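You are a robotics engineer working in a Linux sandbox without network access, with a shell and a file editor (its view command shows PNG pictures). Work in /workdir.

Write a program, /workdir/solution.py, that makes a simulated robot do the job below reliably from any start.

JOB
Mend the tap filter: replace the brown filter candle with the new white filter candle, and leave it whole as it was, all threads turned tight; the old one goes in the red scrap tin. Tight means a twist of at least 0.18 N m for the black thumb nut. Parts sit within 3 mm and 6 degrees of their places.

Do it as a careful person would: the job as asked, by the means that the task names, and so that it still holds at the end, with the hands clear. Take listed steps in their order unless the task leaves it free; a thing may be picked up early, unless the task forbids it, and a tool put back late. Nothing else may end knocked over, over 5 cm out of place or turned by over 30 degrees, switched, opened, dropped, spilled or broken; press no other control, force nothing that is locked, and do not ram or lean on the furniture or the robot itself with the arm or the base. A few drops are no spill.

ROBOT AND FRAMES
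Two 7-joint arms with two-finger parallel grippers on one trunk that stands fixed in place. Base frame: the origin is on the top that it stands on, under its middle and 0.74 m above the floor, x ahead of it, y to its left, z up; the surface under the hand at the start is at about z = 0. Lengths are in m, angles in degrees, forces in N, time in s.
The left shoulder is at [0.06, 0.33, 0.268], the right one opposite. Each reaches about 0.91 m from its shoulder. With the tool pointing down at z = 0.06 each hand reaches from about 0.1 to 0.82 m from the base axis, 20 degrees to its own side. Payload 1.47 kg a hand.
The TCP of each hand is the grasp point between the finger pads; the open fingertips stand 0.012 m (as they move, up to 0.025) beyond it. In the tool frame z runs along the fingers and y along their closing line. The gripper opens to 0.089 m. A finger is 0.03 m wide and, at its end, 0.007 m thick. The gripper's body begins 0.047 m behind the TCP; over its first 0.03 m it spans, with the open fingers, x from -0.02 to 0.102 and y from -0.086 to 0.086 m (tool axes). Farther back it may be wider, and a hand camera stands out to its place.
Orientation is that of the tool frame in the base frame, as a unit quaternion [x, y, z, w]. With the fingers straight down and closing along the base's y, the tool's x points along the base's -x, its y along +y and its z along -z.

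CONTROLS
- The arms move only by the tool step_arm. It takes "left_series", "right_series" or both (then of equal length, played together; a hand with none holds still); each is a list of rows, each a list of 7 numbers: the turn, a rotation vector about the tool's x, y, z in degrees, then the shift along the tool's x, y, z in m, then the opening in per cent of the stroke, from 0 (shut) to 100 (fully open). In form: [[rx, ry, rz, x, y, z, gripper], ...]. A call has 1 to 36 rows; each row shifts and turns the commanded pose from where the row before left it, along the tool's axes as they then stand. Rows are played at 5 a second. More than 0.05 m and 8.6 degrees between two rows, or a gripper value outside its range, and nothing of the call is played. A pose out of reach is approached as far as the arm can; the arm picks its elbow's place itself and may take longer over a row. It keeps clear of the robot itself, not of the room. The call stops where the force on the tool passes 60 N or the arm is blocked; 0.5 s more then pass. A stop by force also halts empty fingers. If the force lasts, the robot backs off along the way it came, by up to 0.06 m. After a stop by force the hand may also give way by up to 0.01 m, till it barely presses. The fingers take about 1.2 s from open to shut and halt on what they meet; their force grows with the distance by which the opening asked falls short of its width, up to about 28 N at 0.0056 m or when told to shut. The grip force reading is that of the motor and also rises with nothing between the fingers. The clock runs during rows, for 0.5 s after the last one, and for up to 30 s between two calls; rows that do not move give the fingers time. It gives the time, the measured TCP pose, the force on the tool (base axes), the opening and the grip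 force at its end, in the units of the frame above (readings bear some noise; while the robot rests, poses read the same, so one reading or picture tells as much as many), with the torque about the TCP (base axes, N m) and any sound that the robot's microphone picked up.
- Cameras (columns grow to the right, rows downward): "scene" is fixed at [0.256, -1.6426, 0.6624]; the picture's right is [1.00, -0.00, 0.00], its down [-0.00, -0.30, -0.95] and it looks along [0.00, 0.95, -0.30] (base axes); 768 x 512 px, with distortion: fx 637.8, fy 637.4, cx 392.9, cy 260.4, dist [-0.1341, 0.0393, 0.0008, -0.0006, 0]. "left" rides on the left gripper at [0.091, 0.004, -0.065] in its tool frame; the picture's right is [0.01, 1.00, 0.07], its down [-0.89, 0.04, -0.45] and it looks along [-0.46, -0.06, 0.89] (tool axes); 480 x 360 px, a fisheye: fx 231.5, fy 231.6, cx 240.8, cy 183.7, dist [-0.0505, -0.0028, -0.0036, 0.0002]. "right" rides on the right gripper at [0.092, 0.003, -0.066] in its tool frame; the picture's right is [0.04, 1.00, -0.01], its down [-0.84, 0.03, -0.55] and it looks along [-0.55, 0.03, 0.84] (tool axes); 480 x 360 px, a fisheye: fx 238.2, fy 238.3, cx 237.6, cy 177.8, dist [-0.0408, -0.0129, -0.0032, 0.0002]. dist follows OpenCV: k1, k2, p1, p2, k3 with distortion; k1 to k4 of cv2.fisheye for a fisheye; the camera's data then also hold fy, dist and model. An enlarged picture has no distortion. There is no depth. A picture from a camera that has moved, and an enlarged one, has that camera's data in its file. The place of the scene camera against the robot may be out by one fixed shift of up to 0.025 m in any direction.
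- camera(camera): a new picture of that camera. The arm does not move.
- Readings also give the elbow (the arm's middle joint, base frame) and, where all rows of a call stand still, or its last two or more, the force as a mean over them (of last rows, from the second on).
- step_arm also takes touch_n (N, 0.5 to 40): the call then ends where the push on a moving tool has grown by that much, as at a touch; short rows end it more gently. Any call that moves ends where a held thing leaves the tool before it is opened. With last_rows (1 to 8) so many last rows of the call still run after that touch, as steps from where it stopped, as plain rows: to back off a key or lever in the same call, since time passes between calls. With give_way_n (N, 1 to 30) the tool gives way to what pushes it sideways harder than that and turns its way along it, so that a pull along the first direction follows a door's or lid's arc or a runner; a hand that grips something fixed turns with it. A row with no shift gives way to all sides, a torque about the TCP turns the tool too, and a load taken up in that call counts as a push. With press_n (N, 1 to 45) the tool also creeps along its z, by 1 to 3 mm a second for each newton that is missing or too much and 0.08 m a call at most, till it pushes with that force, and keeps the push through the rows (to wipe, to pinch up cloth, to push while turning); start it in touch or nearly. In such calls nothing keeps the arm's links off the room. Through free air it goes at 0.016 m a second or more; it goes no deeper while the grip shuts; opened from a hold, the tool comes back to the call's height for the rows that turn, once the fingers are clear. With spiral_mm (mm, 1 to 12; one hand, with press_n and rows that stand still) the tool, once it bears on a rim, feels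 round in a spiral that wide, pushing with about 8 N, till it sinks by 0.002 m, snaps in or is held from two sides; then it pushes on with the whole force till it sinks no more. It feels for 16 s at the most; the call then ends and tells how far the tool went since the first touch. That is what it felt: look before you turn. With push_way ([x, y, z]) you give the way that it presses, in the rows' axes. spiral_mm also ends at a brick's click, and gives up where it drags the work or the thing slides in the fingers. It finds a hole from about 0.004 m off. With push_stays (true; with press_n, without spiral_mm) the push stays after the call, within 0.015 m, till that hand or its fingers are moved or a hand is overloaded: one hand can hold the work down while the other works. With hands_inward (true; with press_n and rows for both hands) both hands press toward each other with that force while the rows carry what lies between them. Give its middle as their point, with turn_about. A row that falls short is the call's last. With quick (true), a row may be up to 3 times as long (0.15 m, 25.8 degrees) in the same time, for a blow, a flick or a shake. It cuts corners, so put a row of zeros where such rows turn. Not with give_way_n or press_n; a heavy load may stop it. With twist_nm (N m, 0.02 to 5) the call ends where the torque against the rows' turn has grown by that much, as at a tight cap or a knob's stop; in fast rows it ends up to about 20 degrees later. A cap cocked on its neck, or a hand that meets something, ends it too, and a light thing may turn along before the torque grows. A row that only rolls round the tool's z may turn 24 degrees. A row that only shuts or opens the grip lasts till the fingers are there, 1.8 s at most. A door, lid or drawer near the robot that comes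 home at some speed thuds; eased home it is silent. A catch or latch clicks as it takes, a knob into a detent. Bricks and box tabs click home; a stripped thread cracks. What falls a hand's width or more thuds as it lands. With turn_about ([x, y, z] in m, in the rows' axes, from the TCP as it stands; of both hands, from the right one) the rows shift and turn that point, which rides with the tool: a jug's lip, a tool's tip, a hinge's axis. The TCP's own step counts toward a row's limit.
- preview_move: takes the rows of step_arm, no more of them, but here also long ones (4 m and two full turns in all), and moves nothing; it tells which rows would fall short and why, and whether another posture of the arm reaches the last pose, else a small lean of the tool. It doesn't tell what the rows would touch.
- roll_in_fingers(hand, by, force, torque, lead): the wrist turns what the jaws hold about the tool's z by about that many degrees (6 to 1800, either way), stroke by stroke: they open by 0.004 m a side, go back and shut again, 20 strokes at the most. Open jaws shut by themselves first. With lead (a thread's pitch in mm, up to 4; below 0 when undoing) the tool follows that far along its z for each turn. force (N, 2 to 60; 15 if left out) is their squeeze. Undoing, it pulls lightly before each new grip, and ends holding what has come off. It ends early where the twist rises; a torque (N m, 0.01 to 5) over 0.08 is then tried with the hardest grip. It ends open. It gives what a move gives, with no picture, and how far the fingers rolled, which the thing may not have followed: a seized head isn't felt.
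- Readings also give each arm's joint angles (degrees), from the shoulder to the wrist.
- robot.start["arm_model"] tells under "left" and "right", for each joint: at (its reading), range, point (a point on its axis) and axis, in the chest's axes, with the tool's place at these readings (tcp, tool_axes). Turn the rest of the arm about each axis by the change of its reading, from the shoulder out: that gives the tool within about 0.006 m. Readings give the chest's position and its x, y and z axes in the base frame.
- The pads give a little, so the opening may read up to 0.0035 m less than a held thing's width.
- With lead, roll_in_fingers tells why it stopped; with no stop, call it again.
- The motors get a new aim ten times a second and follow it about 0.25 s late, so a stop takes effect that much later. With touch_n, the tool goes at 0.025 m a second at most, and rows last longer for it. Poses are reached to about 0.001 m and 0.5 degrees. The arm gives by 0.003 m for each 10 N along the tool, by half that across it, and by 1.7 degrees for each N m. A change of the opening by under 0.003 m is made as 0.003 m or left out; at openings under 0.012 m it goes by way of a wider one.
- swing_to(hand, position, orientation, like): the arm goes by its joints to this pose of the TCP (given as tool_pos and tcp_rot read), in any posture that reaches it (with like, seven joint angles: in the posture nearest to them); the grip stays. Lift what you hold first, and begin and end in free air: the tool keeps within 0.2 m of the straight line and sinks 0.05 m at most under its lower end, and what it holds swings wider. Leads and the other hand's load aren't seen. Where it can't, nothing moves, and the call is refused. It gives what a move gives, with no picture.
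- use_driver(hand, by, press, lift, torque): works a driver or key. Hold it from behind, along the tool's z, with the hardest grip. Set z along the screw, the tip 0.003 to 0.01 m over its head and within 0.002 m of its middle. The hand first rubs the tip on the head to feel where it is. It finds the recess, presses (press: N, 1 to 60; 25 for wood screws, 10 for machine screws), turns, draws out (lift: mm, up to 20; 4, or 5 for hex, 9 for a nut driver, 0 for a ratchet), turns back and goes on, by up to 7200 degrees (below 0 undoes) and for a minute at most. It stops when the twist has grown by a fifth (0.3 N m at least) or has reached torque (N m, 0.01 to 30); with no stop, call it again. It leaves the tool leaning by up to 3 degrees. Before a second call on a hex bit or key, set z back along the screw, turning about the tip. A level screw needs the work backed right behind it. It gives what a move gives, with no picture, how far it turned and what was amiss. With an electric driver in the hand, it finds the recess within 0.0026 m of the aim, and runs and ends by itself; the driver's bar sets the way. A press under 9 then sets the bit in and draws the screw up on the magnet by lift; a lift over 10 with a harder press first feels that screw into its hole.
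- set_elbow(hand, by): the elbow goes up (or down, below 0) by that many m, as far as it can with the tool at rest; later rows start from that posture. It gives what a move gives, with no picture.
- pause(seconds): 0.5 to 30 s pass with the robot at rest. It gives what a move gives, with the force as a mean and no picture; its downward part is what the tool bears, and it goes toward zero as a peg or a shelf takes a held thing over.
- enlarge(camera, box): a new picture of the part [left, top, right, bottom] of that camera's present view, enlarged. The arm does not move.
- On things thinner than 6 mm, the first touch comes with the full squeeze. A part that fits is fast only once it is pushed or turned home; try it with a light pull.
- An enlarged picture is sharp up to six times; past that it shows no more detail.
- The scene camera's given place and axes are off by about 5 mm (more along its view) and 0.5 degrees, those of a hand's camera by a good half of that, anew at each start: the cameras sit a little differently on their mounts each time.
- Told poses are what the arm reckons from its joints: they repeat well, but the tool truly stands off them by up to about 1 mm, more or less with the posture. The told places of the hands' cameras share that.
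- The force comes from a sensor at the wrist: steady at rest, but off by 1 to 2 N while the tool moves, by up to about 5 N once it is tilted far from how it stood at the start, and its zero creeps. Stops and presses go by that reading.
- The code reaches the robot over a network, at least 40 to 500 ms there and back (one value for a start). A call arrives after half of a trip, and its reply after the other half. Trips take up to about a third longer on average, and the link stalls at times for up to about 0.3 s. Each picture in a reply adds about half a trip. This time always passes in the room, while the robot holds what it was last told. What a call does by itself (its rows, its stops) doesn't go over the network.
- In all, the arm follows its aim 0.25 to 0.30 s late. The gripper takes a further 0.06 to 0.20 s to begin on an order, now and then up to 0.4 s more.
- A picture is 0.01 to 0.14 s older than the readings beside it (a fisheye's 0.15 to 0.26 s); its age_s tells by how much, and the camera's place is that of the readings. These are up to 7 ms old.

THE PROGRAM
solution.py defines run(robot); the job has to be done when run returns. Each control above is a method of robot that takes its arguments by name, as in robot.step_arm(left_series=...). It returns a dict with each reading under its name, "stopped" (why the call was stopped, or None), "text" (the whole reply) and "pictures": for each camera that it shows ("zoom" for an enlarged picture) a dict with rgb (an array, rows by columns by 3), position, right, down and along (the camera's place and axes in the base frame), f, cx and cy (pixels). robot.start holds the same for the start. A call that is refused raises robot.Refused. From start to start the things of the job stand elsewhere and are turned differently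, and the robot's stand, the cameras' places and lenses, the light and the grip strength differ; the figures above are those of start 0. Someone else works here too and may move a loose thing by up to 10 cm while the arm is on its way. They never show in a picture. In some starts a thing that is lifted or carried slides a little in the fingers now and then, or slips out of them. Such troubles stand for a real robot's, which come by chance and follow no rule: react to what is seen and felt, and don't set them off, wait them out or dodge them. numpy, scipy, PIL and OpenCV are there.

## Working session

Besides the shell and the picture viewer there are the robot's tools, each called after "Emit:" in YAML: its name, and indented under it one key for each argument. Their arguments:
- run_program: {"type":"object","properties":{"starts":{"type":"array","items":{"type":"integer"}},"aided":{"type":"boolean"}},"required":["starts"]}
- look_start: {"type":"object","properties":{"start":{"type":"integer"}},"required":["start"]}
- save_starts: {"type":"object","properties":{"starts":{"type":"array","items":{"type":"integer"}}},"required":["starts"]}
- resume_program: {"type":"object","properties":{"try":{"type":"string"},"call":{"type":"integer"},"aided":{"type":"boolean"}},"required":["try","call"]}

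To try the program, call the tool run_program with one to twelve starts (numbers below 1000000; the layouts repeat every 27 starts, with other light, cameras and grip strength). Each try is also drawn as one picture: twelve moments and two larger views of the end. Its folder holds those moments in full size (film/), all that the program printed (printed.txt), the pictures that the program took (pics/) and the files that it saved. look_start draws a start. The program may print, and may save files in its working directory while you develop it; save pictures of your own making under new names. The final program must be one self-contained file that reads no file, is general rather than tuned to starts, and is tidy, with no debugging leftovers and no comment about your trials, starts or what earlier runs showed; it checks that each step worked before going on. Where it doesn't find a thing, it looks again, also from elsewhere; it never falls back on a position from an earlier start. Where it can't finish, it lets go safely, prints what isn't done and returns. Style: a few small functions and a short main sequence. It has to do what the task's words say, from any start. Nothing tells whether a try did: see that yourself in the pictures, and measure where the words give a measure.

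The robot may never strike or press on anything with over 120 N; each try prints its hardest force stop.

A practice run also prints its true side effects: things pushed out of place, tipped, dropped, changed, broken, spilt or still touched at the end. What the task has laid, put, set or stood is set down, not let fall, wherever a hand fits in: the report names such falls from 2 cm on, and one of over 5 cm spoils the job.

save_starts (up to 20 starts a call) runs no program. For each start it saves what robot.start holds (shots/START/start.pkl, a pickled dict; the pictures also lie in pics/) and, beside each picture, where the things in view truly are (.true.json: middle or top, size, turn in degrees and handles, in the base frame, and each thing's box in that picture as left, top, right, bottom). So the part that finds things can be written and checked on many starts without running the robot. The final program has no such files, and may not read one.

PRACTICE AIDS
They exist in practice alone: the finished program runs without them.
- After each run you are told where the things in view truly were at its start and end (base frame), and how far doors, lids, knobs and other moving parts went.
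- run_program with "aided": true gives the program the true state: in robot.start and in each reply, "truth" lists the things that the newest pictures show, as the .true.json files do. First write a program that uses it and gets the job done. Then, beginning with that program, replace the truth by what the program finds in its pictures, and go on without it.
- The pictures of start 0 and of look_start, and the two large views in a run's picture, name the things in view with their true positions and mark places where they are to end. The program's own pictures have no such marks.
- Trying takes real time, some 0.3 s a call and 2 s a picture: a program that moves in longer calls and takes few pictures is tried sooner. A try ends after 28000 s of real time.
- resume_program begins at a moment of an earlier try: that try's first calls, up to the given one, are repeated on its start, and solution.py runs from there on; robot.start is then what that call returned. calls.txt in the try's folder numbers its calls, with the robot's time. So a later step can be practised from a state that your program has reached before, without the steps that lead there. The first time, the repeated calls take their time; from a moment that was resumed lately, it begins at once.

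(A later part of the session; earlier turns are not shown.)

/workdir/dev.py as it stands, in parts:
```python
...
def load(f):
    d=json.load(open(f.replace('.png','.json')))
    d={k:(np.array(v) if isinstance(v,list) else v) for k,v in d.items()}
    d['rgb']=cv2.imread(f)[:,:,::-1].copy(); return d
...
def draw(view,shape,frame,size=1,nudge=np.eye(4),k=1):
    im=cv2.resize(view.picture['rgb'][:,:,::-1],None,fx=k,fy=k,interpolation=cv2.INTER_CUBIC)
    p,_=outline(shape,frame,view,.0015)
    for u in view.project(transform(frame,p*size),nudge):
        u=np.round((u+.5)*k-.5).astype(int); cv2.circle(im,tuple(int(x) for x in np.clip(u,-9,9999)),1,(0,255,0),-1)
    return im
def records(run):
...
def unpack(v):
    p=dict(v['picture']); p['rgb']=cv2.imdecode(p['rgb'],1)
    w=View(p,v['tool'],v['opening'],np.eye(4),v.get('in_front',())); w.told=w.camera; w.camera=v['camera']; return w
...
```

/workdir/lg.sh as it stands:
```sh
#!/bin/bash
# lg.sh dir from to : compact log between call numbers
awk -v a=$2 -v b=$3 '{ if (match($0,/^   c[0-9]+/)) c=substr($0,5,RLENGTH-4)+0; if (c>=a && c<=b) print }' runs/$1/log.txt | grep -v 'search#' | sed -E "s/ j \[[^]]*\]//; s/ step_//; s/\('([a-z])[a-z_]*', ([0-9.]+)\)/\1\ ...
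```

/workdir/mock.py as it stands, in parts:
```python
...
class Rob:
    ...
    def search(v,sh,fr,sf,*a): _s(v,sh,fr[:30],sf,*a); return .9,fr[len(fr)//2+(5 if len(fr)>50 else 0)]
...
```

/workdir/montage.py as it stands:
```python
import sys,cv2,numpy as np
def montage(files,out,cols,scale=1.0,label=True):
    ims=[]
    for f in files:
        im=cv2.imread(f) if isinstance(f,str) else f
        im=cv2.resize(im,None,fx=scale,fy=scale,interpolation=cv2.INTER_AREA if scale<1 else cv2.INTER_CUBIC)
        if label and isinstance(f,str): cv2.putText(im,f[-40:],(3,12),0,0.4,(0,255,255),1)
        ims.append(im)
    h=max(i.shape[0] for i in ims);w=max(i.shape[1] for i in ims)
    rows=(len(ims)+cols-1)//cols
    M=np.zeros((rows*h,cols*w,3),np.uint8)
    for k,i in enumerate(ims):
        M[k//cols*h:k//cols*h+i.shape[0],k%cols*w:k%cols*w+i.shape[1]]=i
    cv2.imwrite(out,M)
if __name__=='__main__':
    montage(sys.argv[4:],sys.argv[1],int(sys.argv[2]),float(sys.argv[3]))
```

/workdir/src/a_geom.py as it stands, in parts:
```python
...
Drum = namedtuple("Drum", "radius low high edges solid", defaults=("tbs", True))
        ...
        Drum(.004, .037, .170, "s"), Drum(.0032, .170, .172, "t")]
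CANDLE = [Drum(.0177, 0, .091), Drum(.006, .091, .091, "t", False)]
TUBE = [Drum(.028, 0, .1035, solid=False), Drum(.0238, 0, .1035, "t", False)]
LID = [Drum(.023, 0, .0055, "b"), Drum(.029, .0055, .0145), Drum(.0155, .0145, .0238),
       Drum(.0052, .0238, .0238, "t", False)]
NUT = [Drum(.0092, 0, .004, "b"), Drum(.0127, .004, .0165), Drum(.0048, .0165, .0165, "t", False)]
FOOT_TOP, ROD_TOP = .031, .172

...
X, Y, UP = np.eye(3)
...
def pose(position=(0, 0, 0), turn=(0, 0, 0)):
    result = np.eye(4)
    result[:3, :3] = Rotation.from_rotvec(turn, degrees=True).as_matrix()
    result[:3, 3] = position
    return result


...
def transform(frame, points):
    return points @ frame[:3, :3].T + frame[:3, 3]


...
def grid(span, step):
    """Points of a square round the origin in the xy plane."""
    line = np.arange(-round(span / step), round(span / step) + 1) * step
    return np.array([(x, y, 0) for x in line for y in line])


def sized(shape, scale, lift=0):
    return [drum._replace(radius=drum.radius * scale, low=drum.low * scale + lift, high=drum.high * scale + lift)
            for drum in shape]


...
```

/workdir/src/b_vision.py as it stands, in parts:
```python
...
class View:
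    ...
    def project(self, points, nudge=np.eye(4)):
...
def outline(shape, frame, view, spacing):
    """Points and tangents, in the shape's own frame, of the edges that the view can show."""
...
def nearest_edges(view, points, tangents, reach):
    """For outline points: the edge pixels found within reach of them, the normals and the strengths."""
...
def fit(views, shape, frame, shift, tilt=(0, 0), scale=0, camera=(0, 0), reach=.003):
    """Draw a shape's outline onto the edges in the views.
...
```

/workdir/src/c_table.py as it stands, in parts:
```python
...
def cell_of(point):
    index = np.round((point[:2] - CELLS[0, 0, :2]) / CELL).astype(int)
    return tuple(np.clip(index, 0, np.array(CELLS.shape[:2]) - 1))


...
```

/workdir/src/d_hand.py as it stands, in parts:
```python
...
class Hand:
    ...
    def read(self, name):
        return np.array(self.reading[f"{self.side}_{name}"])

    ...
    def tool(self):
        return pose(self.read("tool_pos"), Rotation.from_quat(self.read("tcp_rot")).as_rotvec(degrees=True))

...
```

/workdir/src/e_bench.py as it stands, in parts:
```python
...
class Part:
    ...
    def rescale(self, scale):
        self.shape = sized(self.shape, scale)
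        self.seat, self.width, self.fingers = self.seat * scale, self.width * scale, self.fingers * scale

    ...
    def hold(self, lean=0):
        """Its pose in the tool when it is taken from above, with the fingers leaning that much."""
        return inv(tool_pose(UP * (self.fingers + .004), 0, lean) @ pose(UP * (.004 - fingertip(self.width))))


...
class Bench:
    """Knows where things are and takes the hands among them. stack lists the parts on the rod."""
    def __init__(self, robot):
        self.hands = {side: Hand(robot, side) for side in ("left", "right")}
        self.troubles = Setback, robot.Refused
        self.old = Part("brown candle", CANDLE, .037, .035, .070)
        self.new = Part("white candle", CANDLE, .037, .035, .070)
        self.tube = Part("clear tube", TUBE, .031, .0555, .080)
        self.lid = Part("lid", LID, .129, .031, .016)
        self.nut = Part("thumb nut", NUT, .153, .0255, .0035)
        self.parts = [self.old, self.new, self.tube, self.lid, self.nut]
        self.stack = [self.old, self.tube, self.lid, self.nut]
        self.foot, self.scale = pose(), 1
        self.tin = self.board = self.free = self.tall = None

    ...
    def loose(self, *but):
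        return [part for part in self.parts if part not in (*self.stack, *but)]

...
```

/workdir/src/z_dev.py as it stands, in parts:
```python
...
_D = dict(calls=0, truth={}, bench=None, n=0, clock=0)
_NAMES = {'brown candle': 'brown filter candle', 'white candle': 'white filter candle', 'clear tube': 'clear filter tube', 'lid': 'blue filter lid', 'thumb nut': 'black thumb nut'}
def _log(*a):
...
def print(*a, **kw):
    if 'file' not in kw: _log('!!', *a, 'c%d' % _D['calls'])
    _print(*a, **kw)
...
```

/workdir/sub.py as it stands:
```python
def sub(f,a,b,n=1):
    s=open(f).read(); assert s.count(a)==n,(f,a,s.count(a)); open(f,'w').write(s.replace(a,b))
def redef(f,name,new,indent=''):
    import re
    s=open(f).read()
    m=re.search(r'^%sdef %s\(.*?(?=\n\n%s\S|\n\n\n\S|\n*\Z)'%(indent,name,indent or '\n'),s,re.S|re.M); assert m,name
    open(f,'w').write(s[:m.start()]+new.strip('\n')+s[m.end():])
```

```bash
cd /workdir && ./lg.sh 009_start23 64 76 120; ./lg.sh 009_start23 318 365 120 | grep -v 'w 0.03' | tail -32
```

```text
c64 t122 l swing 0 [0.2823 0.1593 0.3681] h-210 l0.3 F [-0.1 0.3 -0.4] Tz 0.02 w 0.0888 
c65 t126 l 10 [0.3782 0.0863 0.2184] h-210 l0.3 F [-0.1 0.3 -0.1] Tz 0.0 w 0.046 
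fit#21 support 0.78 moved [-0.3 -0.6 0.0]
= locate_filter left hand err [-0.3 0.8 -0.0]
= locate left hand thumb nut
# steady right hand left hand c68 t127
c69 t130 r swing 0 [0.3352 -0.2795 0.368] h-224 l0.3 F [-0.1 -0.5 0.5] Tz 0.0 w 0.0888 
c70 t135 r 18 [0.354 0.0061 0.0956] h-198 l39.9 F [0.0 -2.5 0.4] Tz 0.07 w 0.0 
fit#23 support 0.78 moved [-0.0 0.2 0.0]
= locate_filter left hand err [-0.3 1.0 -0.0]
c74 t138 r 1 [0.3613 0.0304 0.0651] h-198 l40.2 F [0.3 -1.9 0.2] Tz 0.09 w 0.0 
c75 t139 r 1 [0.3611 0.0303 0.0658] h-198 l40.4 F [0.4 -2.1 0.6] Tz 0.09 w 0.0 
c76 t141 r 13 t4 [0.3615 0.0299 0.0529] h-198 l40.1 F [0.1 -2.1 1.2] Tz 0.08 w 0.0 STOP8 touch
= lower right hand -0.9
= lower right hand -0.8
c319 t554 r 6 p20 [0.3626 0.0388 0.0529] h-197 l40.6 F [-5.4 -8.7 20.2] Tz 0.12 w 0.0 
c320 t555 l 1 [0.3803 0.0952 0.2189] h-255 l0.1 F [-0.1 0.4 -0.5] Tz 0.0 w 0.0452 
c321 t557 l 8 t4 [0.381 0.0958 0.1828] h-255 l0.1 F [0.0 0.2 -0.4] Tz 0.01 w 0.0452 
c324 t562 l 1 [0.3801 0.0958 0.1832] h-81 l0.0 F [-2.6 0.8 0.0] Tz 0.0 w 0.0256 
c325 t563 l 1 [0.3801 0.0958 0.1832] h-81 l0.0 F [-0.5 0.3 -0.6] Tz 0.0 w 0.0256 
c326 t567 l 13 t0.12 [0.3795 0.096 0.1819] h-22 l0.2 F [-1.0 0.3 3.1] Tz 0.03 w 0.0256 
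c329 t572 l 1 [0.3802 0.0954 0.1827] h-93 l0.3 F [1.7 0.2 -0.6] Tz 0.02 w 0.0256 
c330 t576 l 13 t0.12 [0.3803 0.0954 0.1819] h-33 l0.4 F [-0.5 2.3 1.9] Tz 0.0 w 0.0256 
c333 t582 l 1 [0.3805 0.0959 0.1827] h-94 l0.1 F [2.4 0.4 -0.6] Tz 0.01 w 0.0256 
c334 t582 l 1 [0.3806 0.0959 0.1827] h-94 l0.1 F [0.6 0.6 -0.6] Tz 0.01 w 0.0256 
c335 t586 l 13 t0.12 [0.38 0.0959 0.1815] h-35 l0.2 F [0.6 3.0 -0.3] Tz 0.02 w 0.0256 
c338 t592 l 1 [0.3807 0.0952 0.1823] h-94 l0.3 F [-1.7 0.8 -0.4] Tz 0.02 w 0.026 
c339 t595 l 13 t0.12 [0.3805 0.0956 0.1815] h-34 l0.3 F [-0.8 -0.7 -0.4] Tz 0.02 w 0.026 
c342 t601 l 1 [0.3806 0.0953 0.183] h-93 l0.1 F [0.5 0.1 -0.6] Tz 0.0 w 0.0256 
c343 t604 l 13 t0.12 [0.3806 0.0955 0.1821] h-33 l0.3 F [-1.1 0.5 2.8] Tz 0.0 w 0.0256 
c346 t610 l 1 [0.3804 0.0956 0.1828] h-92 l0.3 F [0.3 0.4 -0.7] Tz 0.01 w 0.026 
c347 t617 l 31 t0.12 [0.3803 0.0957 0.1816] h-32 l0.4 F [1.1 2.5 -0.8] Tz 0.03 w 0.0256 
c350 t623 l 1 [0.3805 0.0951 0.184] h-92 l0.0 F [0.2 0.3 -0.9] Tz 0.02 w 0.0264 
c351 t627 l 31 t0.12 [0.3803 0.0959 0.1835] h-245 l0.3 F [0.3 0.9 -0.5] Tz -0.1 w 0.0264 STOP17 the torque grew by the a
c354 t631 l 1 [0.3805 0.0957 0.1827] h-155 l0.1 F [0.3 0.1 -0.6] Tz 0.01 w 0.0252 
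c355 t637 l 36 t0.3 [0.3806 0.0957 0.1827] h-177 l0.0 F [0.4 0.8 -0.4] Tz -0.22 w 0.0252 STOP13 the torque grew by the a
c358 t641 l 1 [0.3804 0.0955 0.1834] h-152 l0.1 F [-0.1 0.2 -0.6] Tz 0.03 w 0.026 
c359 t642 l 36 t0.3 [0.3804 0.0955 0.1834] h-154 l0.2 F [1.2 -0.8 -0.6] Tz -0.25 w 0.026 STOP3 the torque grew by the am
# let_go c359 t642
c360 t643 l 1 [0.3804 0.0955 0.1834] h-153 l0.2 F [-0.2 0.2 -0.6] Tz 0.02 w 0.044 
c361 t644 r 3 [0.3541 0.0136 0.1036] h-197 l40.0 F [0.6 -2.4 0.9] Tz 0.11 w 0.0 
c362 t648 r 17 [0.3242 -0.2341 0.3685] h-214 l0.2 F [0.6 -0.6 0.1] Tz -0.02 w 0.0 
c363 t651 r swing 0 [0.2006 -0.5721 0.3681] h-240 l0.2 F [0.5 -0.7 0.2] Tz -0.02 w 0.0 
c364 t652 l 1 [0.3804 0.0961 0.2182] h-153 l0.3 F [0.3 0.2 -0.7] Tz 0.02 w 0.044 
T black thumb nut [0.379 0.094 0.17] -> [0.38 0.095 0.163] yaw 72.0 tilt 0
## finish c367 t653
```

```bash
cd /workdir && cat > stats.py <<'E'
import re,sys,glob,collections,numpy as np
pat=sys.argv[1]; H=collections.defaultdict(list); E=collections.defaultdict(list); L=collections.defaultdict(list)
for f in sorted(glob.glob(f'runs/{pat}_*/log.txt')):
    s=re.search(r'start(\d+)',f)[1]; ctx=sub=''
    for l in open(f):
        if l.startswith('## '): ctx=' '.join(l.split()[1:-2])
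        m=re.search(r'= check_hold \w+ hand (.*) hold (\[.*?\]) axis (\[.*?\])',l)
        if m:
            h=eval(m[2])
            if abs(h[2])>2.5 or abs(h[0])>4: H[m[1]].append((s,ctx.split()[0],round(h[0]),round(h[2]),m[3].strip('[ ').split()[0]))
        m=re.search(r'= (\w+) (?:\w+ hand )?([a-z ]*?) ?(?:hold.*)?err (\[.*?\])',l)
        if m: E[m[1]+' '+m[2]].append((*eval(m[3]),int(s)))
        m=re.search(r'= lower \w+ hand (.*)',l)
        if m: L[ctx].append(float(m[1]))
        if 'spiral' in l: print('SPIRAL',s,ctx,l.split()[0],l[l.find('EXTRA'):][:200].strip(), l[l.find('STOP'):][:90].strip())
        if 'out of reach' in l and sub!=ctx: sub=ctx; print('REACH',s,ctx,l.split()[0],l[l.rfind('(row'):].strip())
for k,v in H.items(): print('hold',k,v)
for k,v in E.items():
    v=np.array(v); d=np.hypot(v[:,0],v[:,1]); print('%-28s n%2d xy med %.1f max %.1f (s%d)  z %.1f..%.1f'%(k,len(v),np.median(d),d.max(),v[d.argmax(),3],v[:,2].min(),v[:,2].max()))
for k,v in L.items(): print('lower',k,'%.1f..%.1f med %.1f'%(min(v),max(v),np.median(v)))
E
python3 stats.py 009; grep -E 'T blue filter foot|^## ' runs/009_start23/log.txt | grep -B1 foot; grep -h '= measure' runs/009*/log.txt | awk '{printf "%.1f ", ($10/$12-1)*100}'
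```

```text
REACH 0 measure left hand c26 (row 3: the arm would meet the other arm; short by 0.03 m and 0.0 degrees)
REACH 0 finish c45 (row 1: the arm would meet the other arm; short by 0.042 m and 0.0 degrees)
SPIRAL 12 put_back white candle c284 EXTRA the left tool went since the first touch: [-0.001, 0.0011, -0.0002] 
SPIRAL 12 put_back lid c407 EXTRA the left tool went since the first touch: [-0.0002, 0.0018, -0.0402] STOP row 2 (left hand): it sank and bears again, or is held from two sides; the comm EXTRA
SPIRAL 12 put_back thumb nut c429 EXTRA the left tool went since the first touch: [-0.0002, 0.0011, -0.0086] STOP row 2 (left hand): it sank and bears again, or is held from two sides; the comm EXTRA
SPIRAL 16 put_back thumb nut c297 EXTRA the right tool went since the first touch: [0.0011, -0.0016, -0.0129] STOP row 2 (right hand): it sank and bears again, or is held from two sides; the com EXTRA
SPIRAL 18 put_back thumb nut c299 EXTRA the left tool went since the first touch: [0.0004, 0.001, -0.0105] STOP row 2 (left hand): it sank and bears again, or is held from two sides; the comm EXTRA
REACH 2 measure left hand c26 (row 2: the arm would meet the other arm; short by 0.02 m and 0.0 degrees)
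REACH 2 finish c45 (row 1: the arm would meet the other arm; short by 0.041 m and 0.0 degrees)
REACH 21 measure left hand c35 (row 3: the arm is stretched; short by 0.004 m and 0.0 degrees)
SPIRAL 23 put_back thumb nut c298 EXTRA the left tool went since the first touch: [0.0008, 0.0036, -0.0002] 
SPIRAL 25 put_back thumb nut c291 EXTRA the right tool went since the first touch: [-0.0005, -0.0001, -0.0001] 
REACH 3 scrap brown candle c196 (row 16: the arm would meet the other arm; short by 0.026 m and 0.0 degrees)
REACH 3 finish c203 (row 1: the arm would meet the other arm; short by 0.026 m and 0.0 degrees)
SPIRAL 7 put_back clear tube c252 EXTRA the left tool went since the first touch: [-0.0002, -0.0033, -0.0073] STOP row 2 (left hand): it sank and bears again, or is held from two sides; the comm EXTRA
hold lid [('12', 'take_off', 0, 3, '-2.2')]
hold clear tube [('12', 'take_off', -2, 3, '0.3')]
hold white candle [('12', 'put_back', 0, 3, '-0.9')]
hold thumb nut [('16', 'put_back', 4, -3, '-2.6')]
hold brown candle [('23', 'scrap', -26, -5, '19.4'), ('23', 'scrap', -25, -5, '19.2'), ('25', 'scrap', -25, -5, '19.4'), ('25', 'scrap', -25, -5, '19.3'), ('7', 'scrap', -43, -15, '33.'), ('7', 'scrap', -44, -15, '33.1')]
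survey                       n12 xy med 3.1 max 6.4 (s18)  z 0.0..9.0
touch_table                  n12 xy med 3.1 max 6.4 (s18)  z -0.6..1.1
measure                      n18 xy med 0.6 max 1.1 (s16)  z -0.6..1.3
locate_filter                n103 xy med 0.5 max 2.0 (s16)  z -0.6..1.3
check_hold thumb nut         n17 xy med 0.8 max 3.0 (s23)  z -2.3..2.8
check_hold lid               n17 xy med 0.9 max 1.9 (s12)  z -3.6..0.1
check_hold clear tube        n17 xy med 0.6 max 2.0 (s23)  z -2.2..1.5
check_hold brown candle      n16 xy med 0.7 max 1.9 (s12)  z -2.4..1.2
locate brown candle          n 7 xy med 0.7 max 1.4 (s23)  z -0.6..0.6
locate white candle          n 8 xy med 0.7 max 1.7 (s1)  z -0.4..1.8
check_hold white candle      n 8 xy med 0.6 max 1.4 (s1)  z -2.1..1.2
locate clear tube            n 8 xy med 0.5 max 2.1 (s23)  z -0.7..0.9
seek lid                     n 5 xy med 1.2 max 2.4 (s1)  z -3.4..0.2
locate lid                   n11 xy med 0.7 max 1.2 (s23)  z -3.5..0.7
locate thumb nut             n 8 xy med 0.7 max 2.1 (s23)  z -0.3..1.2
seek brown candle            n 1 xy med 1.5 max 1.5 (s12)  z 0.5..0.5
seek lid stack               n 1 xy med 0.9 max 0.9 (s15)  z -0.6..-0.6
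lower touch_table -4.7..4.8 med 3.1
lower unscrew -1.3..-0.7 med -1.0
lower take_off thumb nut -2.4..1.7 med 0.4
lower take_off lid -3.4..-0.5 med -1.1
lower take_off clear tube -3.1..1.2 med 0.0
lower scrap brown candle -3.2..0.8 med -0.2
lower put_back white candle 0.1..31.1 med 0.7
lower put_back clear tube -2.4..5.8 med 0.6
lower put_back lid -1.5..36.4 med -0.2
lower put_back thumb nut -0.8..2.9 med 1.1
lower tighten -1.6..-0.8 med -1.1
## take_off thumb nut c123 t241
  T blue filter foot [0.379, 0.086, 0.087] -> [0.378, 0.091, 0.087] yaw -7.0 tilt 0
--
## put_back thumb nut c282 t489
  T blue filter foot [0.378, 0.091, 0.087] -> [0.379, 0.094, 0.087] yaw -6.0 tilt 0
-0.4 -0.2 -0.8 -0.2 -0.4 -0.3 -0.4 -0.6 -0.3 -0.3 -0.2 -0.1 -0.5 -0.4 -0.6 -0.7 -0.6 -0.5 
```

```bash
cd /workdir && ./lg.sh 009_start23 290 302 200 | grep -v fit#; ./lg.sh 009_start25 289 294 160| grep -v fit#; ./lg.sh 009_start12 280 287 160| grep -v fit#; cat > t6.py <<'E'
from dev import *
def best(R,word,name):
    g={}
    for r in R:
        if r['kind']=='fit' and r['ctx'].startswith(word+' ') and name in r['ctx']: g.setdefault(r['call'],[]).append(r)
    return [(max(v,key=lambda r:r['result'][3]),v[0]) for v in g.values()]
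if __name__=='__main__':
  rows=[[],[],[]]
  for s in (23,16,18,12):
    R=records(f'009_start{s}')
    for word in ('check_hold','locate'):
        r=best(R,word,'thumb nut')[-1][0]; v=unpack(r['views'][0])
        v.picture['rgb']=(255*(v.picture['rgb']/255)**.5).astype('u1')
        if word=='check_hold': rows[0].append(v.picture['rgb'][:,:,::-1][70:410,70:410])
        rows[1+(word=='locate')].append(draw(v,[Drum(*d) for d in r['shape']],r['result'][0])[70:410,70:410])
  cv2.imwrite('v/a.png',np.vstack([np.hstack(r) for r in rows]))
E
python3 t6.py
```

```text
c290 t501 l 4 [0.3756 -0.0455 0.0624] h-270 l0.4 F [-0.3 0.2 -0.6] Tz 0.0 w 0.0264 
= take thumb nut left lean 0
# put_on_rod left hand c290 t501
c291 t504 l 13 [0.3782 0.0915 0.2324] h-270 l0.1 F [0.1 0.3 -0.7] Tz 0.01 w 0.0264 
T black thumb nut [0.375 -0.048 0.008] -> [0.378 0.089 0.213] yaw -109.0 tilt 0
= check_hold left hand thumb nut hold [0.5 0.1 -1.2] axis [0.4 0. ] err [-0.1 1.9 0.6] tilt 0.5 true 0
= locate_filter left hand err [0.8 1.0 -0.0]
c296 t508 l 2 [0.3787 0.0928 0.2124] h-270 l0.4 F [-0.2 0.5 -0.6] Tz 0.01 w 0.0264 
c297 t510 l 11 t4 [0.3789 0.093 0.1998] h-270 l0.3 F [-0.1 0.6 -0.5] Tz 0.01 w 0.0264 STOP9 touch
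c298 t528 l 2 p8 s3 [0.3799 0.0964 0.1892] h89 l0.7 F [-7.4 1.0 12.3] Tz -0.04 w 0.0264  EXTRA the left tool went since the first touch: [0.0008 0.0036 -0.0002]
c299 t529 l 2 t4 [0.38 0.0965 0.1892] h90 l0.7 F [-1.6 -2.2 -0.1] Tz -0.02 w 0.0264 STOP2 touch
c300 t530 l 1 [0.38 0.0966 0.1892] h90 l0.6 F [-2.6 -4.1 -0.6] Tz -0.02 w 0.0264 
c301 t531 l 7 t4 [0.38 0.0967 0.1892] h90 l0.6 F [-1.8 -2.4 -0.1] Tz 0.01 w 0.0264 STOP3 touch
= lower left hand -0.4
c302 t532 l 1 [0.3812 0.0989 0.1892] h-270 l0.2 F [-0.4 0.2 -0.6] Tz 0.0 w 0.0452 
c289 t537 r 2 [0.4917 -0.0327 0.2027] h-105 l2.3 F [0.5 -0.3 0.3] Tz -0.03 w 0.0242 
c290 t540 r 11 t4 [0.4923 -0.0313 0.1914] h-105 l2.1 F [2.1 2.1 -1.5] Tz -0.01 w 0.0242 STOP9 touch
c291 t558 r 2 p8 s3 [0.4922 -0.0314 0.1835] h-104 l2.1 F [4.6 -4.0 8.2] Tz -0.02 w 0.0242  EXTRA the right tool went since the first touch: [-0.0005 -0.0001 -0.
c292 t559 r 1 t4 [0.4927 -0.0314 0.1835] h-105 l2.3 F [3.3 -4.9 11.6] Tz 0.01 w 0.0242 
c293 t560 r 1 [0.4926 -0.0314 0.1835] h-105 l2.2 F [3.6 -4.9 11.3] Tz 0.01 w 0.0242 
c294 t562 r 9 t4 [0.4926 -0.0314 0.1834] h-105 l2.4 F [-0.2 -0.6 0.5] Tz 0.01 w 0.0242 STOP3 touch
= lower right hand 2.9
c280 t508 l 11 t4 [0.3553 0.0779 0.2457] h-255 l0.8 F [0.1 -0.1 0.0] Tz 0.01 w 0.0324 
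c281 t509 l 1 [0.3553 0.078 0.2458] h-255 l0.8 F [-0.1 0.2 -0.3] Tz 0.01 w 0.0324 
c282 t513 l 23 t4 [0.3555 0.0786 0.1569] h-255 l1.1 F [-0.1 1.0 -0.4] Tz 0.0 w 0.0324 STOP21 touch
= lower left hand 31.1
c283 t515 l 18 t4 [0.3555 0.0788 0.1522] h-255 l0.9 F [0.0 0.5 -0.6] Tz 0.01 w 0.0324 STOP4 touch
c284 t534 l 2 p8 s3 [0.3547 0.0799 0.1226] h-256 l0.4 F [0.5 2.2 9.1] Tz 0.0 w 0.0324  EXTRA the left tool went since the first touch: [-0.001 0.0011 -0.0002]
c285 t535 l 1 t4 [0.3545 0.0797 0.1226] h-256 l0.5 F [0.1 0.3 0.3] Tz 0.02 w 0.0324 STOP1 touch
c286 t537 l 1 [0.3543 0.0799 0.1214] h-256 l0.5 F [0.3 0.3 0.1] Tz 0.01 w 0.0535 
c287 t538 l 3 [0.3538 0.0808 0.2032] h-256 l0.4 F [0.1 0.2 0.0] Tz 0.01 w 0.0535 
T white filter candle [0.356 0.078 0.234] -> [0.355 0.079 0.075] yaw 104.0 tilt 0
## put_back clear tube c290 t539
```

View /workdir/v/a.png

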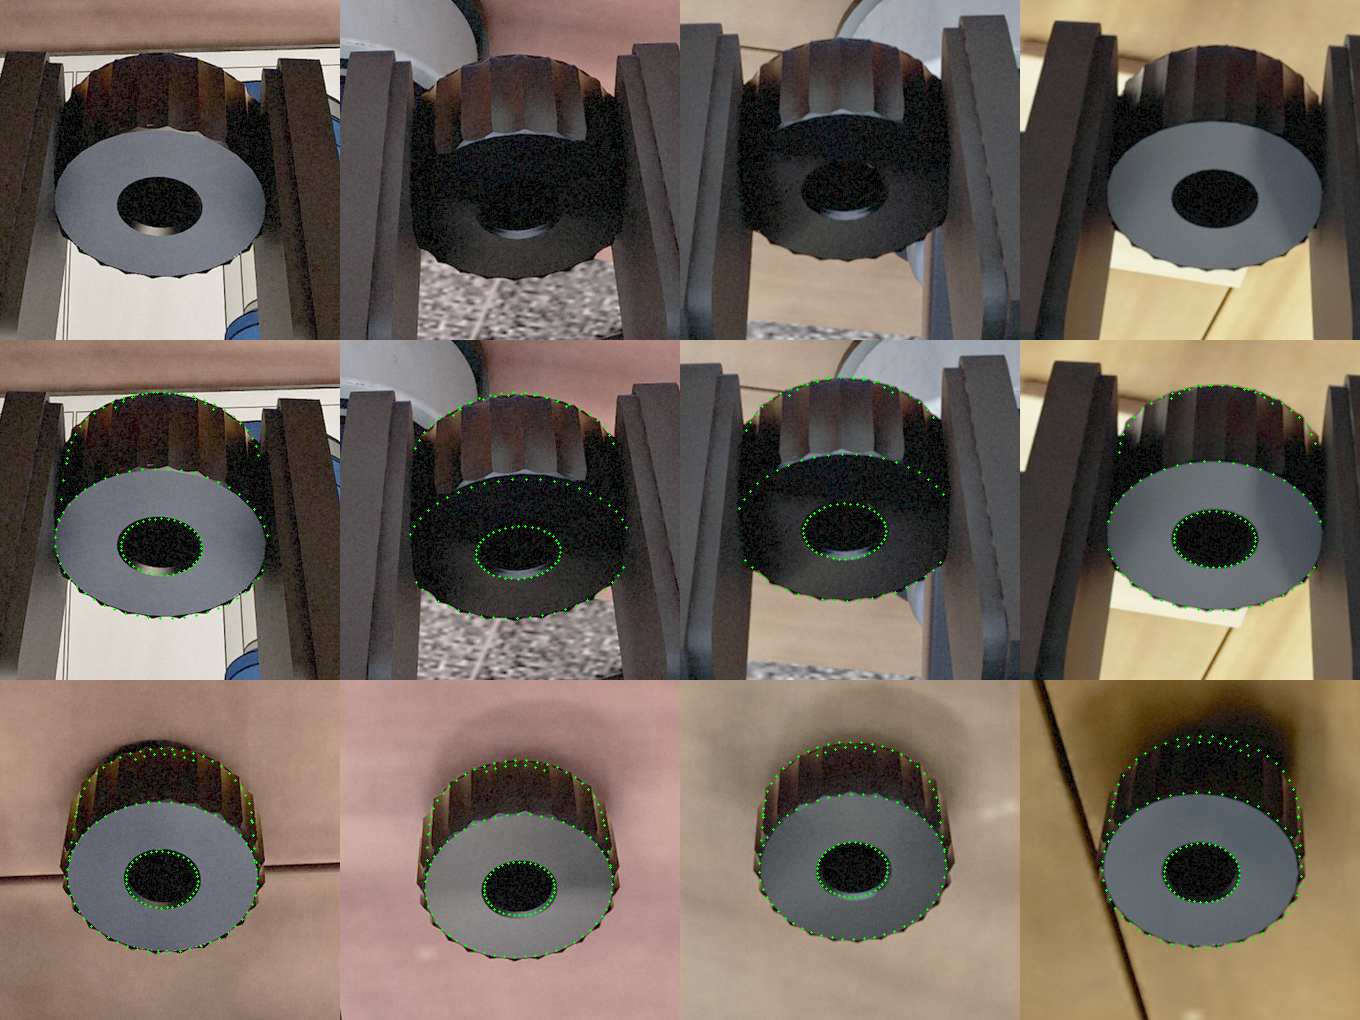

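```bash
cd /workdir && cat > t7.py <<'E'
from t6 import *
N={'brown candle':'brown filter candle','white candle':'white filter candle','clear tube':'clear filter tube','lid':'blue filter lid','thumb nut':'black thumb nut'}
NUT2=[Drum(.0100,0,.004,"b"),Drum(.0131,.004,.0158,"bs"),Drum(.0127,.0158,.0165,"t"),Drum(.0048,.0165,.0165,"t",False)]
TUBE2=[Drum(.028, 0, .1035, solid=False), Drum(.0238, 0, .1035, "tbs", False)]
SH={'white candle':CANDLE,'clear tube':TUBE2,'lid':LID,'thumb nut':NUT2}
RUNS=[f'009_start{s}' for s in (1,7,12,15,16,18,23,25)]
def edges(v,sh,fr,reach=.0008):
    out={}
    for i,d in enumerate(sh):
        for e in d.edges:
            one=[x._replace(edges=e if j==i else '') for j,x in enumerate(sh)]
            try: p,tg=outline(one,fr,v,.0015)
            except ValueError: continue
            if len(p)<4: continue
            P=transform(fr,p); px,n,st=nearest_edges(v,P,tg@fr[:3,:3].T,reach)
            rad=p*(1,1,0)/norm(p[:,:2],axis=1,keepdims=True)
            rate=((v.project(P+rad@fr[:3,:3].T*1e-3)-v.project(P))*n).sum(1)
            out[i,e]=(np.median(((px-v.project(P))*n).sum(1)/rate),np.median(st))
    return out
def scale_of(R): return [r for r in R if r['kind']=='state'][-1]['state']['scale']
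if __name__=='__main__':
  RR={r:records(r) for r in RUNS}
  for name,shape in SH.items():
    acc={}; sup=[]; res=[]
    for run,R in RR.items():
        sh=sized(shape,scale_of(R))
        r,r0=best(R,'locate',name)[-1]; v=unpack(r['views'][0])
        if len(r['shape'])>4: r,r0=[x for x in best(R,'locate',name) if len(x[0]['shape'])<5][-1]; v=unpack(r['views'][0])
        g=fit([v],sh,r['result'][0],(.003,.003,.0005),reach=.001); sup.append((r['result'][3],g.support))
        for k,x in edges(v,sh,g.frame).items(): acc.setdefault(k,[]).append(x)
        for r,r0 in best(R,'check_hold',name):
            v=unpack(r['views'][0]); t=np.array(r['truth'][N[name]]['centre'])-UP*sh[-1].high/2
            held=r0['frame']; tight=fit([v],sh,held,(.001,.0003,.0004),tilt=(.1,.15),reach=.002); loose=fit([v],sh,r['result'][0],(.002,.0003,.002),tilt=(.3,2),reach=.0015)
            e=lambda f:(v.tool[:3,:3].T@(f[:3,3]-t))*1000
            res.append([e(held)[0],e(tight.frame)[0],e(loose.frame)[0],e(held)[2],e(tight.frame)[2],e(loose.frame)[2],tight.support,loose.support])
    res=np.array(res)
    print(name,'locate support old/new',np.round(np.min(sup,0),2),np.round(np.median(sup,0),2))
    print('  ',{f'{i}{e}':np.median(x,0).round(2).tolist() for (i,e),x in acc.items()})
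    print('   x: held tight loose | z: held tight loose | support\n   mean',res.mean(0).round(2),'\n   std ',res.std(0).round(2),'\n   gain',np.sort(res[:,7]-res[:,6]).round(2)[-8:], 'min',res[:,6].min().round(2))
E
python3 t7.py
```

```text
white candle locate support old/new [0.49 0.71] [0.81 0.81]
   {'0t': [0.09, 22.28], '0b': [0.0, 15.27], '0s': [-0.03, 22.45], '1t': [0.17, 12.61]}
   x: held tight loose | z: held tight loose | support
   mean [ 0.06  0.14 -0.04 -0.52 -0.42 -0.    0.78  0.86] 
   std  [1.12 0.7  0.46 0.91 0.66 1.   0.07 0.04] 
   gain [-0.04 -0.02  0.02  0.06  0.08  0.09  0.19  0.23] min 0.65
clear tube locate support old/new [0.43 0.65] [0.71 0.77]
   {'0t': [-0.06, 7.35], '0b': [-0.06, 4.02], '0s': [0.04, 13.65], '1t': [0.1, 6.38], '1b': [0.08, 4.04], '1s': [0.04, 7.69]}
   x: held tight loose | z: held tight loose | support
   mean [-0.08 -0.19 -0.27 -0.24 -0.29  0.02  0.63  0.66] 
   std  [0.84 0.69 0.71 0.72 0.67 1.11 0.07 0.06] 
   gain [0.02 0.02 0.02 0.02 0.03 0.05 0.14 0.19] min 0.5
lid locate support old/new [0.49 0.59] [0.63 0.62]
   {'1t': [0.0, 29.47], '1b': [-0.45, 17.45], '1s': [-0.08, 27.38], '2t': [0.05, 8.51], '2b': [-0.04, 5.22], '2s': [0.04, 8.78], '3t': [-0.33, 21.69]}
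   x: held tight loose | z: held tight loose | support
   mean [-0.33 -0.64 -0.55  0.8   0.75  1.    0.57  0.61] 
   std  [0.67 0.65 0.5  0.95 0.92 1.08 0.08 0.07] 
   gain [0.02 0.06 0.07 0.09 0.1  0.1  0.12 0.18] min 0.41
thumb nut locate support old/new [0.41 0.43] [0.51 0.46]
   {'0b': [0.44, 5.32], '1b': [-0.09, 7.97], '1s': [0.36, 20.64], '2t': [0.01, 17.91], '3t': [0.3, 21.06]}
   x: held tight loose | z: held tight loose | support
   mean [-0.31 -0.6  -0.92 -0.28 -0.33 -0.09  0.45  0.54] 
   std  [1.04 1.04 1.28 0.63 0.55 1.17 0.11 0.07] 
   gain [0.07 0.07 0.08 0.12 0.16 0.21 0.25 0.28] min 0.22
```

```bash
cd /workdir && cat > t8.py <<'E'
from t7 import *
RR={r:records(r) for r in RUNS}
mk={'lid':(lambda p:[Drum(.023,0,p[0],"b"),Drum(p[5],p[0],p[1]),Drum(p[2],p[1],p[3]),Drum(p[4],p[3],p[3],"t",False)],[.0062,.0145,.0155,.0238,.0049,.029]),
 'thumb nut':(lambda p:[Drum(p[0],0,p[1],"b"),Drum(p[2],p[1],p[5]-.001,"bs"),Drum(p[3],p[5]-.001,p[5],"t"),Drum(p[4],p[5],p[5],"t",False)],[.0104,.0042,.0133,.0127,.0051,.0165])}
for name,(f,p) in mk.items():
    data=[]
    for run,R in RR.items():
        s=scale_of(R)
        for r,r0 in [x for x in best(R,'locate',name) if len(x[0]['shape'])<5][-1:]: data.append((unpack(r['views'][0]),s,r['result'][0],(.003,.003,.0007),r))
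        for r,r0 in best(R,'check_hold',name): data.append((unpack(r['views'][0]),s,r0['frame'],(.002,.0003,.001),r))
    def run(p,frames,reach):
        return [fit([v],sized(f(p),s),fr,d,tilt=(.1,.2),reach=reach) for (v,s,_,d,r),fr in zip(data,frames)]
    fr=[d[2] for d in data]; fr=[g.frame for g in run(p,fr,.002)]
    p=np.array(p); cur=np.mean([g.support for g in run(p,fr,.001)]); print(name,cur)
    for it in range(2):
        for i in range(len(p)):
            for d in (.00025,-.00025):
                q=p.copy(); q[i]+=d; c=np.mean([g.support for g in run(q,fr,.001)])
                if c>cur+.002: p,cur=q,c; break
        print(p.round(5),cur)
    G=run(p,[g.frame for g in run(p,[d[2] for d in data],.002)],.001)
    e=np.array([[*(v.tool[:3,:3].T@(transform(g.frame,UP*f(p)[-1].high*s/2)-r['truth'][N[name]]['centre']))*1000,g.support] for (v,s,_,d,r),g in zip(data,G) if d[1]<.001])
    print(' hold err mean',e.mean(0).round(2),'std',e.std(0).round(2),'min sup',e[:,3].min())
E
time python3 t8.py
```

```text
lid 0.6817718403155985
[0.00645 0.01425 0.0155  0.02405 0.0049  0.029  ] 0.8405985524816942
[0.0067 0.014  0.0155 0.0243 0.0049 0.029 ] 0.8948458089244565
 hold err mean [-0.13  0.02  0.53  0.88] std [0.61 0.36 1.02 0.02] min sup 0.8427947598253275
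thumb nut 0.645773728542251
[0.01015 0.00445 0.0133  0.0127  0.0051  0.01625] 0.7033398654393593
[0.0099  0.00445 0.0133  0.0127  0.0051  0.01625] 0.721901108811863
 hold err mean [-0.64  0.08 -0.24  0.71] std [0.93 0.29 0.92 0.17] min sup 0.3826086956521739
real	0m22.454s
user	0m22.443s
sys	0m0.175s
```

```bash
cd /workdir && python3 - <<'E'
from sub import *
s=open('src/a_geom.py').read(); i=s.index('TUBE ='); j=s.index('FOOT_TOP,')
s=s[:i]+'''TUBE = [Drum(.028, 0, .1035, solid=False), Drum(.0239, 0, .1035, solid=False)]
LID = [Drum(.023, 0, .0067, "b"), Drum(.029, .0067, .014), Drum(.0155, .014, .0243),
       Drum(.0049, .0243, .0243, "t", False)]
NUT = [Drum(.01, 0, .0044, "b"), Drum(.0133, .0044, .0153, "bs"), Drum(.0127, .0153, .0163, "t"),
       Drum(.0051, .0163, .0163, "t", False)]
'''+s[j:]
open('src/a_geom.py','w').write(s.replace('Drum(.006, .091','Drum(.0061, .091'))
sub('src/e_bench.py','LID, .129, .031, .016','LID, .1287, .031, .015')
E
cat >> dev.py <<'E'
class _Rob:
    Refused=KeyError; start=pickle.load(open('/workdir/shots/1/start.pkl','rb'))
def bench_of(st):
    b=Bench(_Rob)
    for k in ('foot','scale','tin','board','free','tall'): setattr(b,k,st[k])
    for p,d in zip(b.parts,st['parts']):
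        p.rescale(st['scale']); p.frame=d['frame']; p.seat=d['seat']
    b.stack=[b.parts[i] for i in st['stack']]
    return b
NAMES={'brown candle':'brown filter candle','white candle':'white filter candle','clear tube':'clear filter tube','lid':'blue filter lid','thumb nut':'black thumb nut'}
E
cat > t9.py <<'E'
from dev import *
def rounds():
  for s in (1,3,7,12,15,16,18,23,25):
    R=records(f'009_start{s}'); i=[k for k,r in enumerate(R) if r['kind']=='round'][0]
    yield s,bench_of(R[i+1]['state']),[unpack(v) for v in R[i]['views']],R[i]['truth']
if __name__=='__main__':
  for s,b,views,T in rounds():
    out=[]
    for p in (b.tube,b.lid,b.nut):
        res=[search(views,p.shape,[pose(sh)@p.frame],grid(.02,.002),3) for sh in grid(.12,.04)]
        good=[x for x in res if norm((x[1]-p.frame)[:2,3])<.006]; bad=sorted([x for x in res if norm((x[1]-p.frame)[:2,3])>.02 and norm((x[1]-b.foot)[:2,3])>.07 and not b.tall[cell_of(x[1][:3,3])] and all(norm((x[1]-o.frame)[:2,3])>.035 for o in b.loose(p))],key=lambda x:-x[0])
        sup=lambda x:fit(views,p.shape,x[1],(.003,.003,.001),reach=.003).support
        out.append('%s %.2f/%.2f vs %.2f/%.2f'%(p.name[-4:],good[0][0] if good else 0,sup(good[0]) if good else 0,bad[0][0],sup(bad[0])))
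    print(s,*out,sep=' | ')
E
time python3 t9.py
```

```text
1 | tube 0.48/0.64 vs 0.33/0.12 | lid 0.83/0.92 vs 0.23/0.20 |  nut 0.58/0.50 vs 0.43/0.48
3 | tube 0.55/0.68 vs 0.26/0.22 | lid 0.85/0.88 vs 0.42/0.36 |  nut 0.76/0.87 vs 0.45/0.47
7 | tube 0.53/0.65 vs 0.29/0.23 | lid 0.72/0.72 vs 0.46/0.28 |  nut 0.82/0.96 vs 0.39/0.33
12 | tube 0.44/0.53 vs 0.24/0.14 | lid 0.47/0.63 vs 0.37/0.28 |  nut 0.64/0.57 vs 0.34/0.26
15 | tube 0.48/0.64 vs 0.32/0.12 | lid 0.84/0.91 vs 0.38/0.33 |  nut 0.52/0.89 vs 0.47/0.47
16 | tube 0.48/0.62 vs 0.28/0.21 | lid 0.83/0.88 vs 0.37/0.30 |  nut 0.84/0.97 vs 0.44/0.49
18 | tube 0.51/0.62 vs 0.28/0.25 | lid 0.85/0.88 vs 0.31/0.26 |  nut 0.80/0.95 vs 0.42/0.27
23 | tube 0.52/0.63 vs 0.37/0.12 | lid 0.80/0.85 vs 0.31/0.25 |  nut 0.74/0.71 vs 0.48/0.47
25 | tube 0.48/0.56 vs 0.30/0.22 | lid 0.83/0.84 vs 0.33/0.19 |  nut 0.76/0.89 vs 0.40/0.47
real	0m16.671s
user	0m16.636s
sys	0m0.228s
```

```bash
cd /workdir && python3 montage.py v/a.png 3 0.6 shots/{1,5,9,14,20,26}/pics/000_scene.png; ls v | head
```

```text
a.png
b.png
l1.png
sc1.png
```

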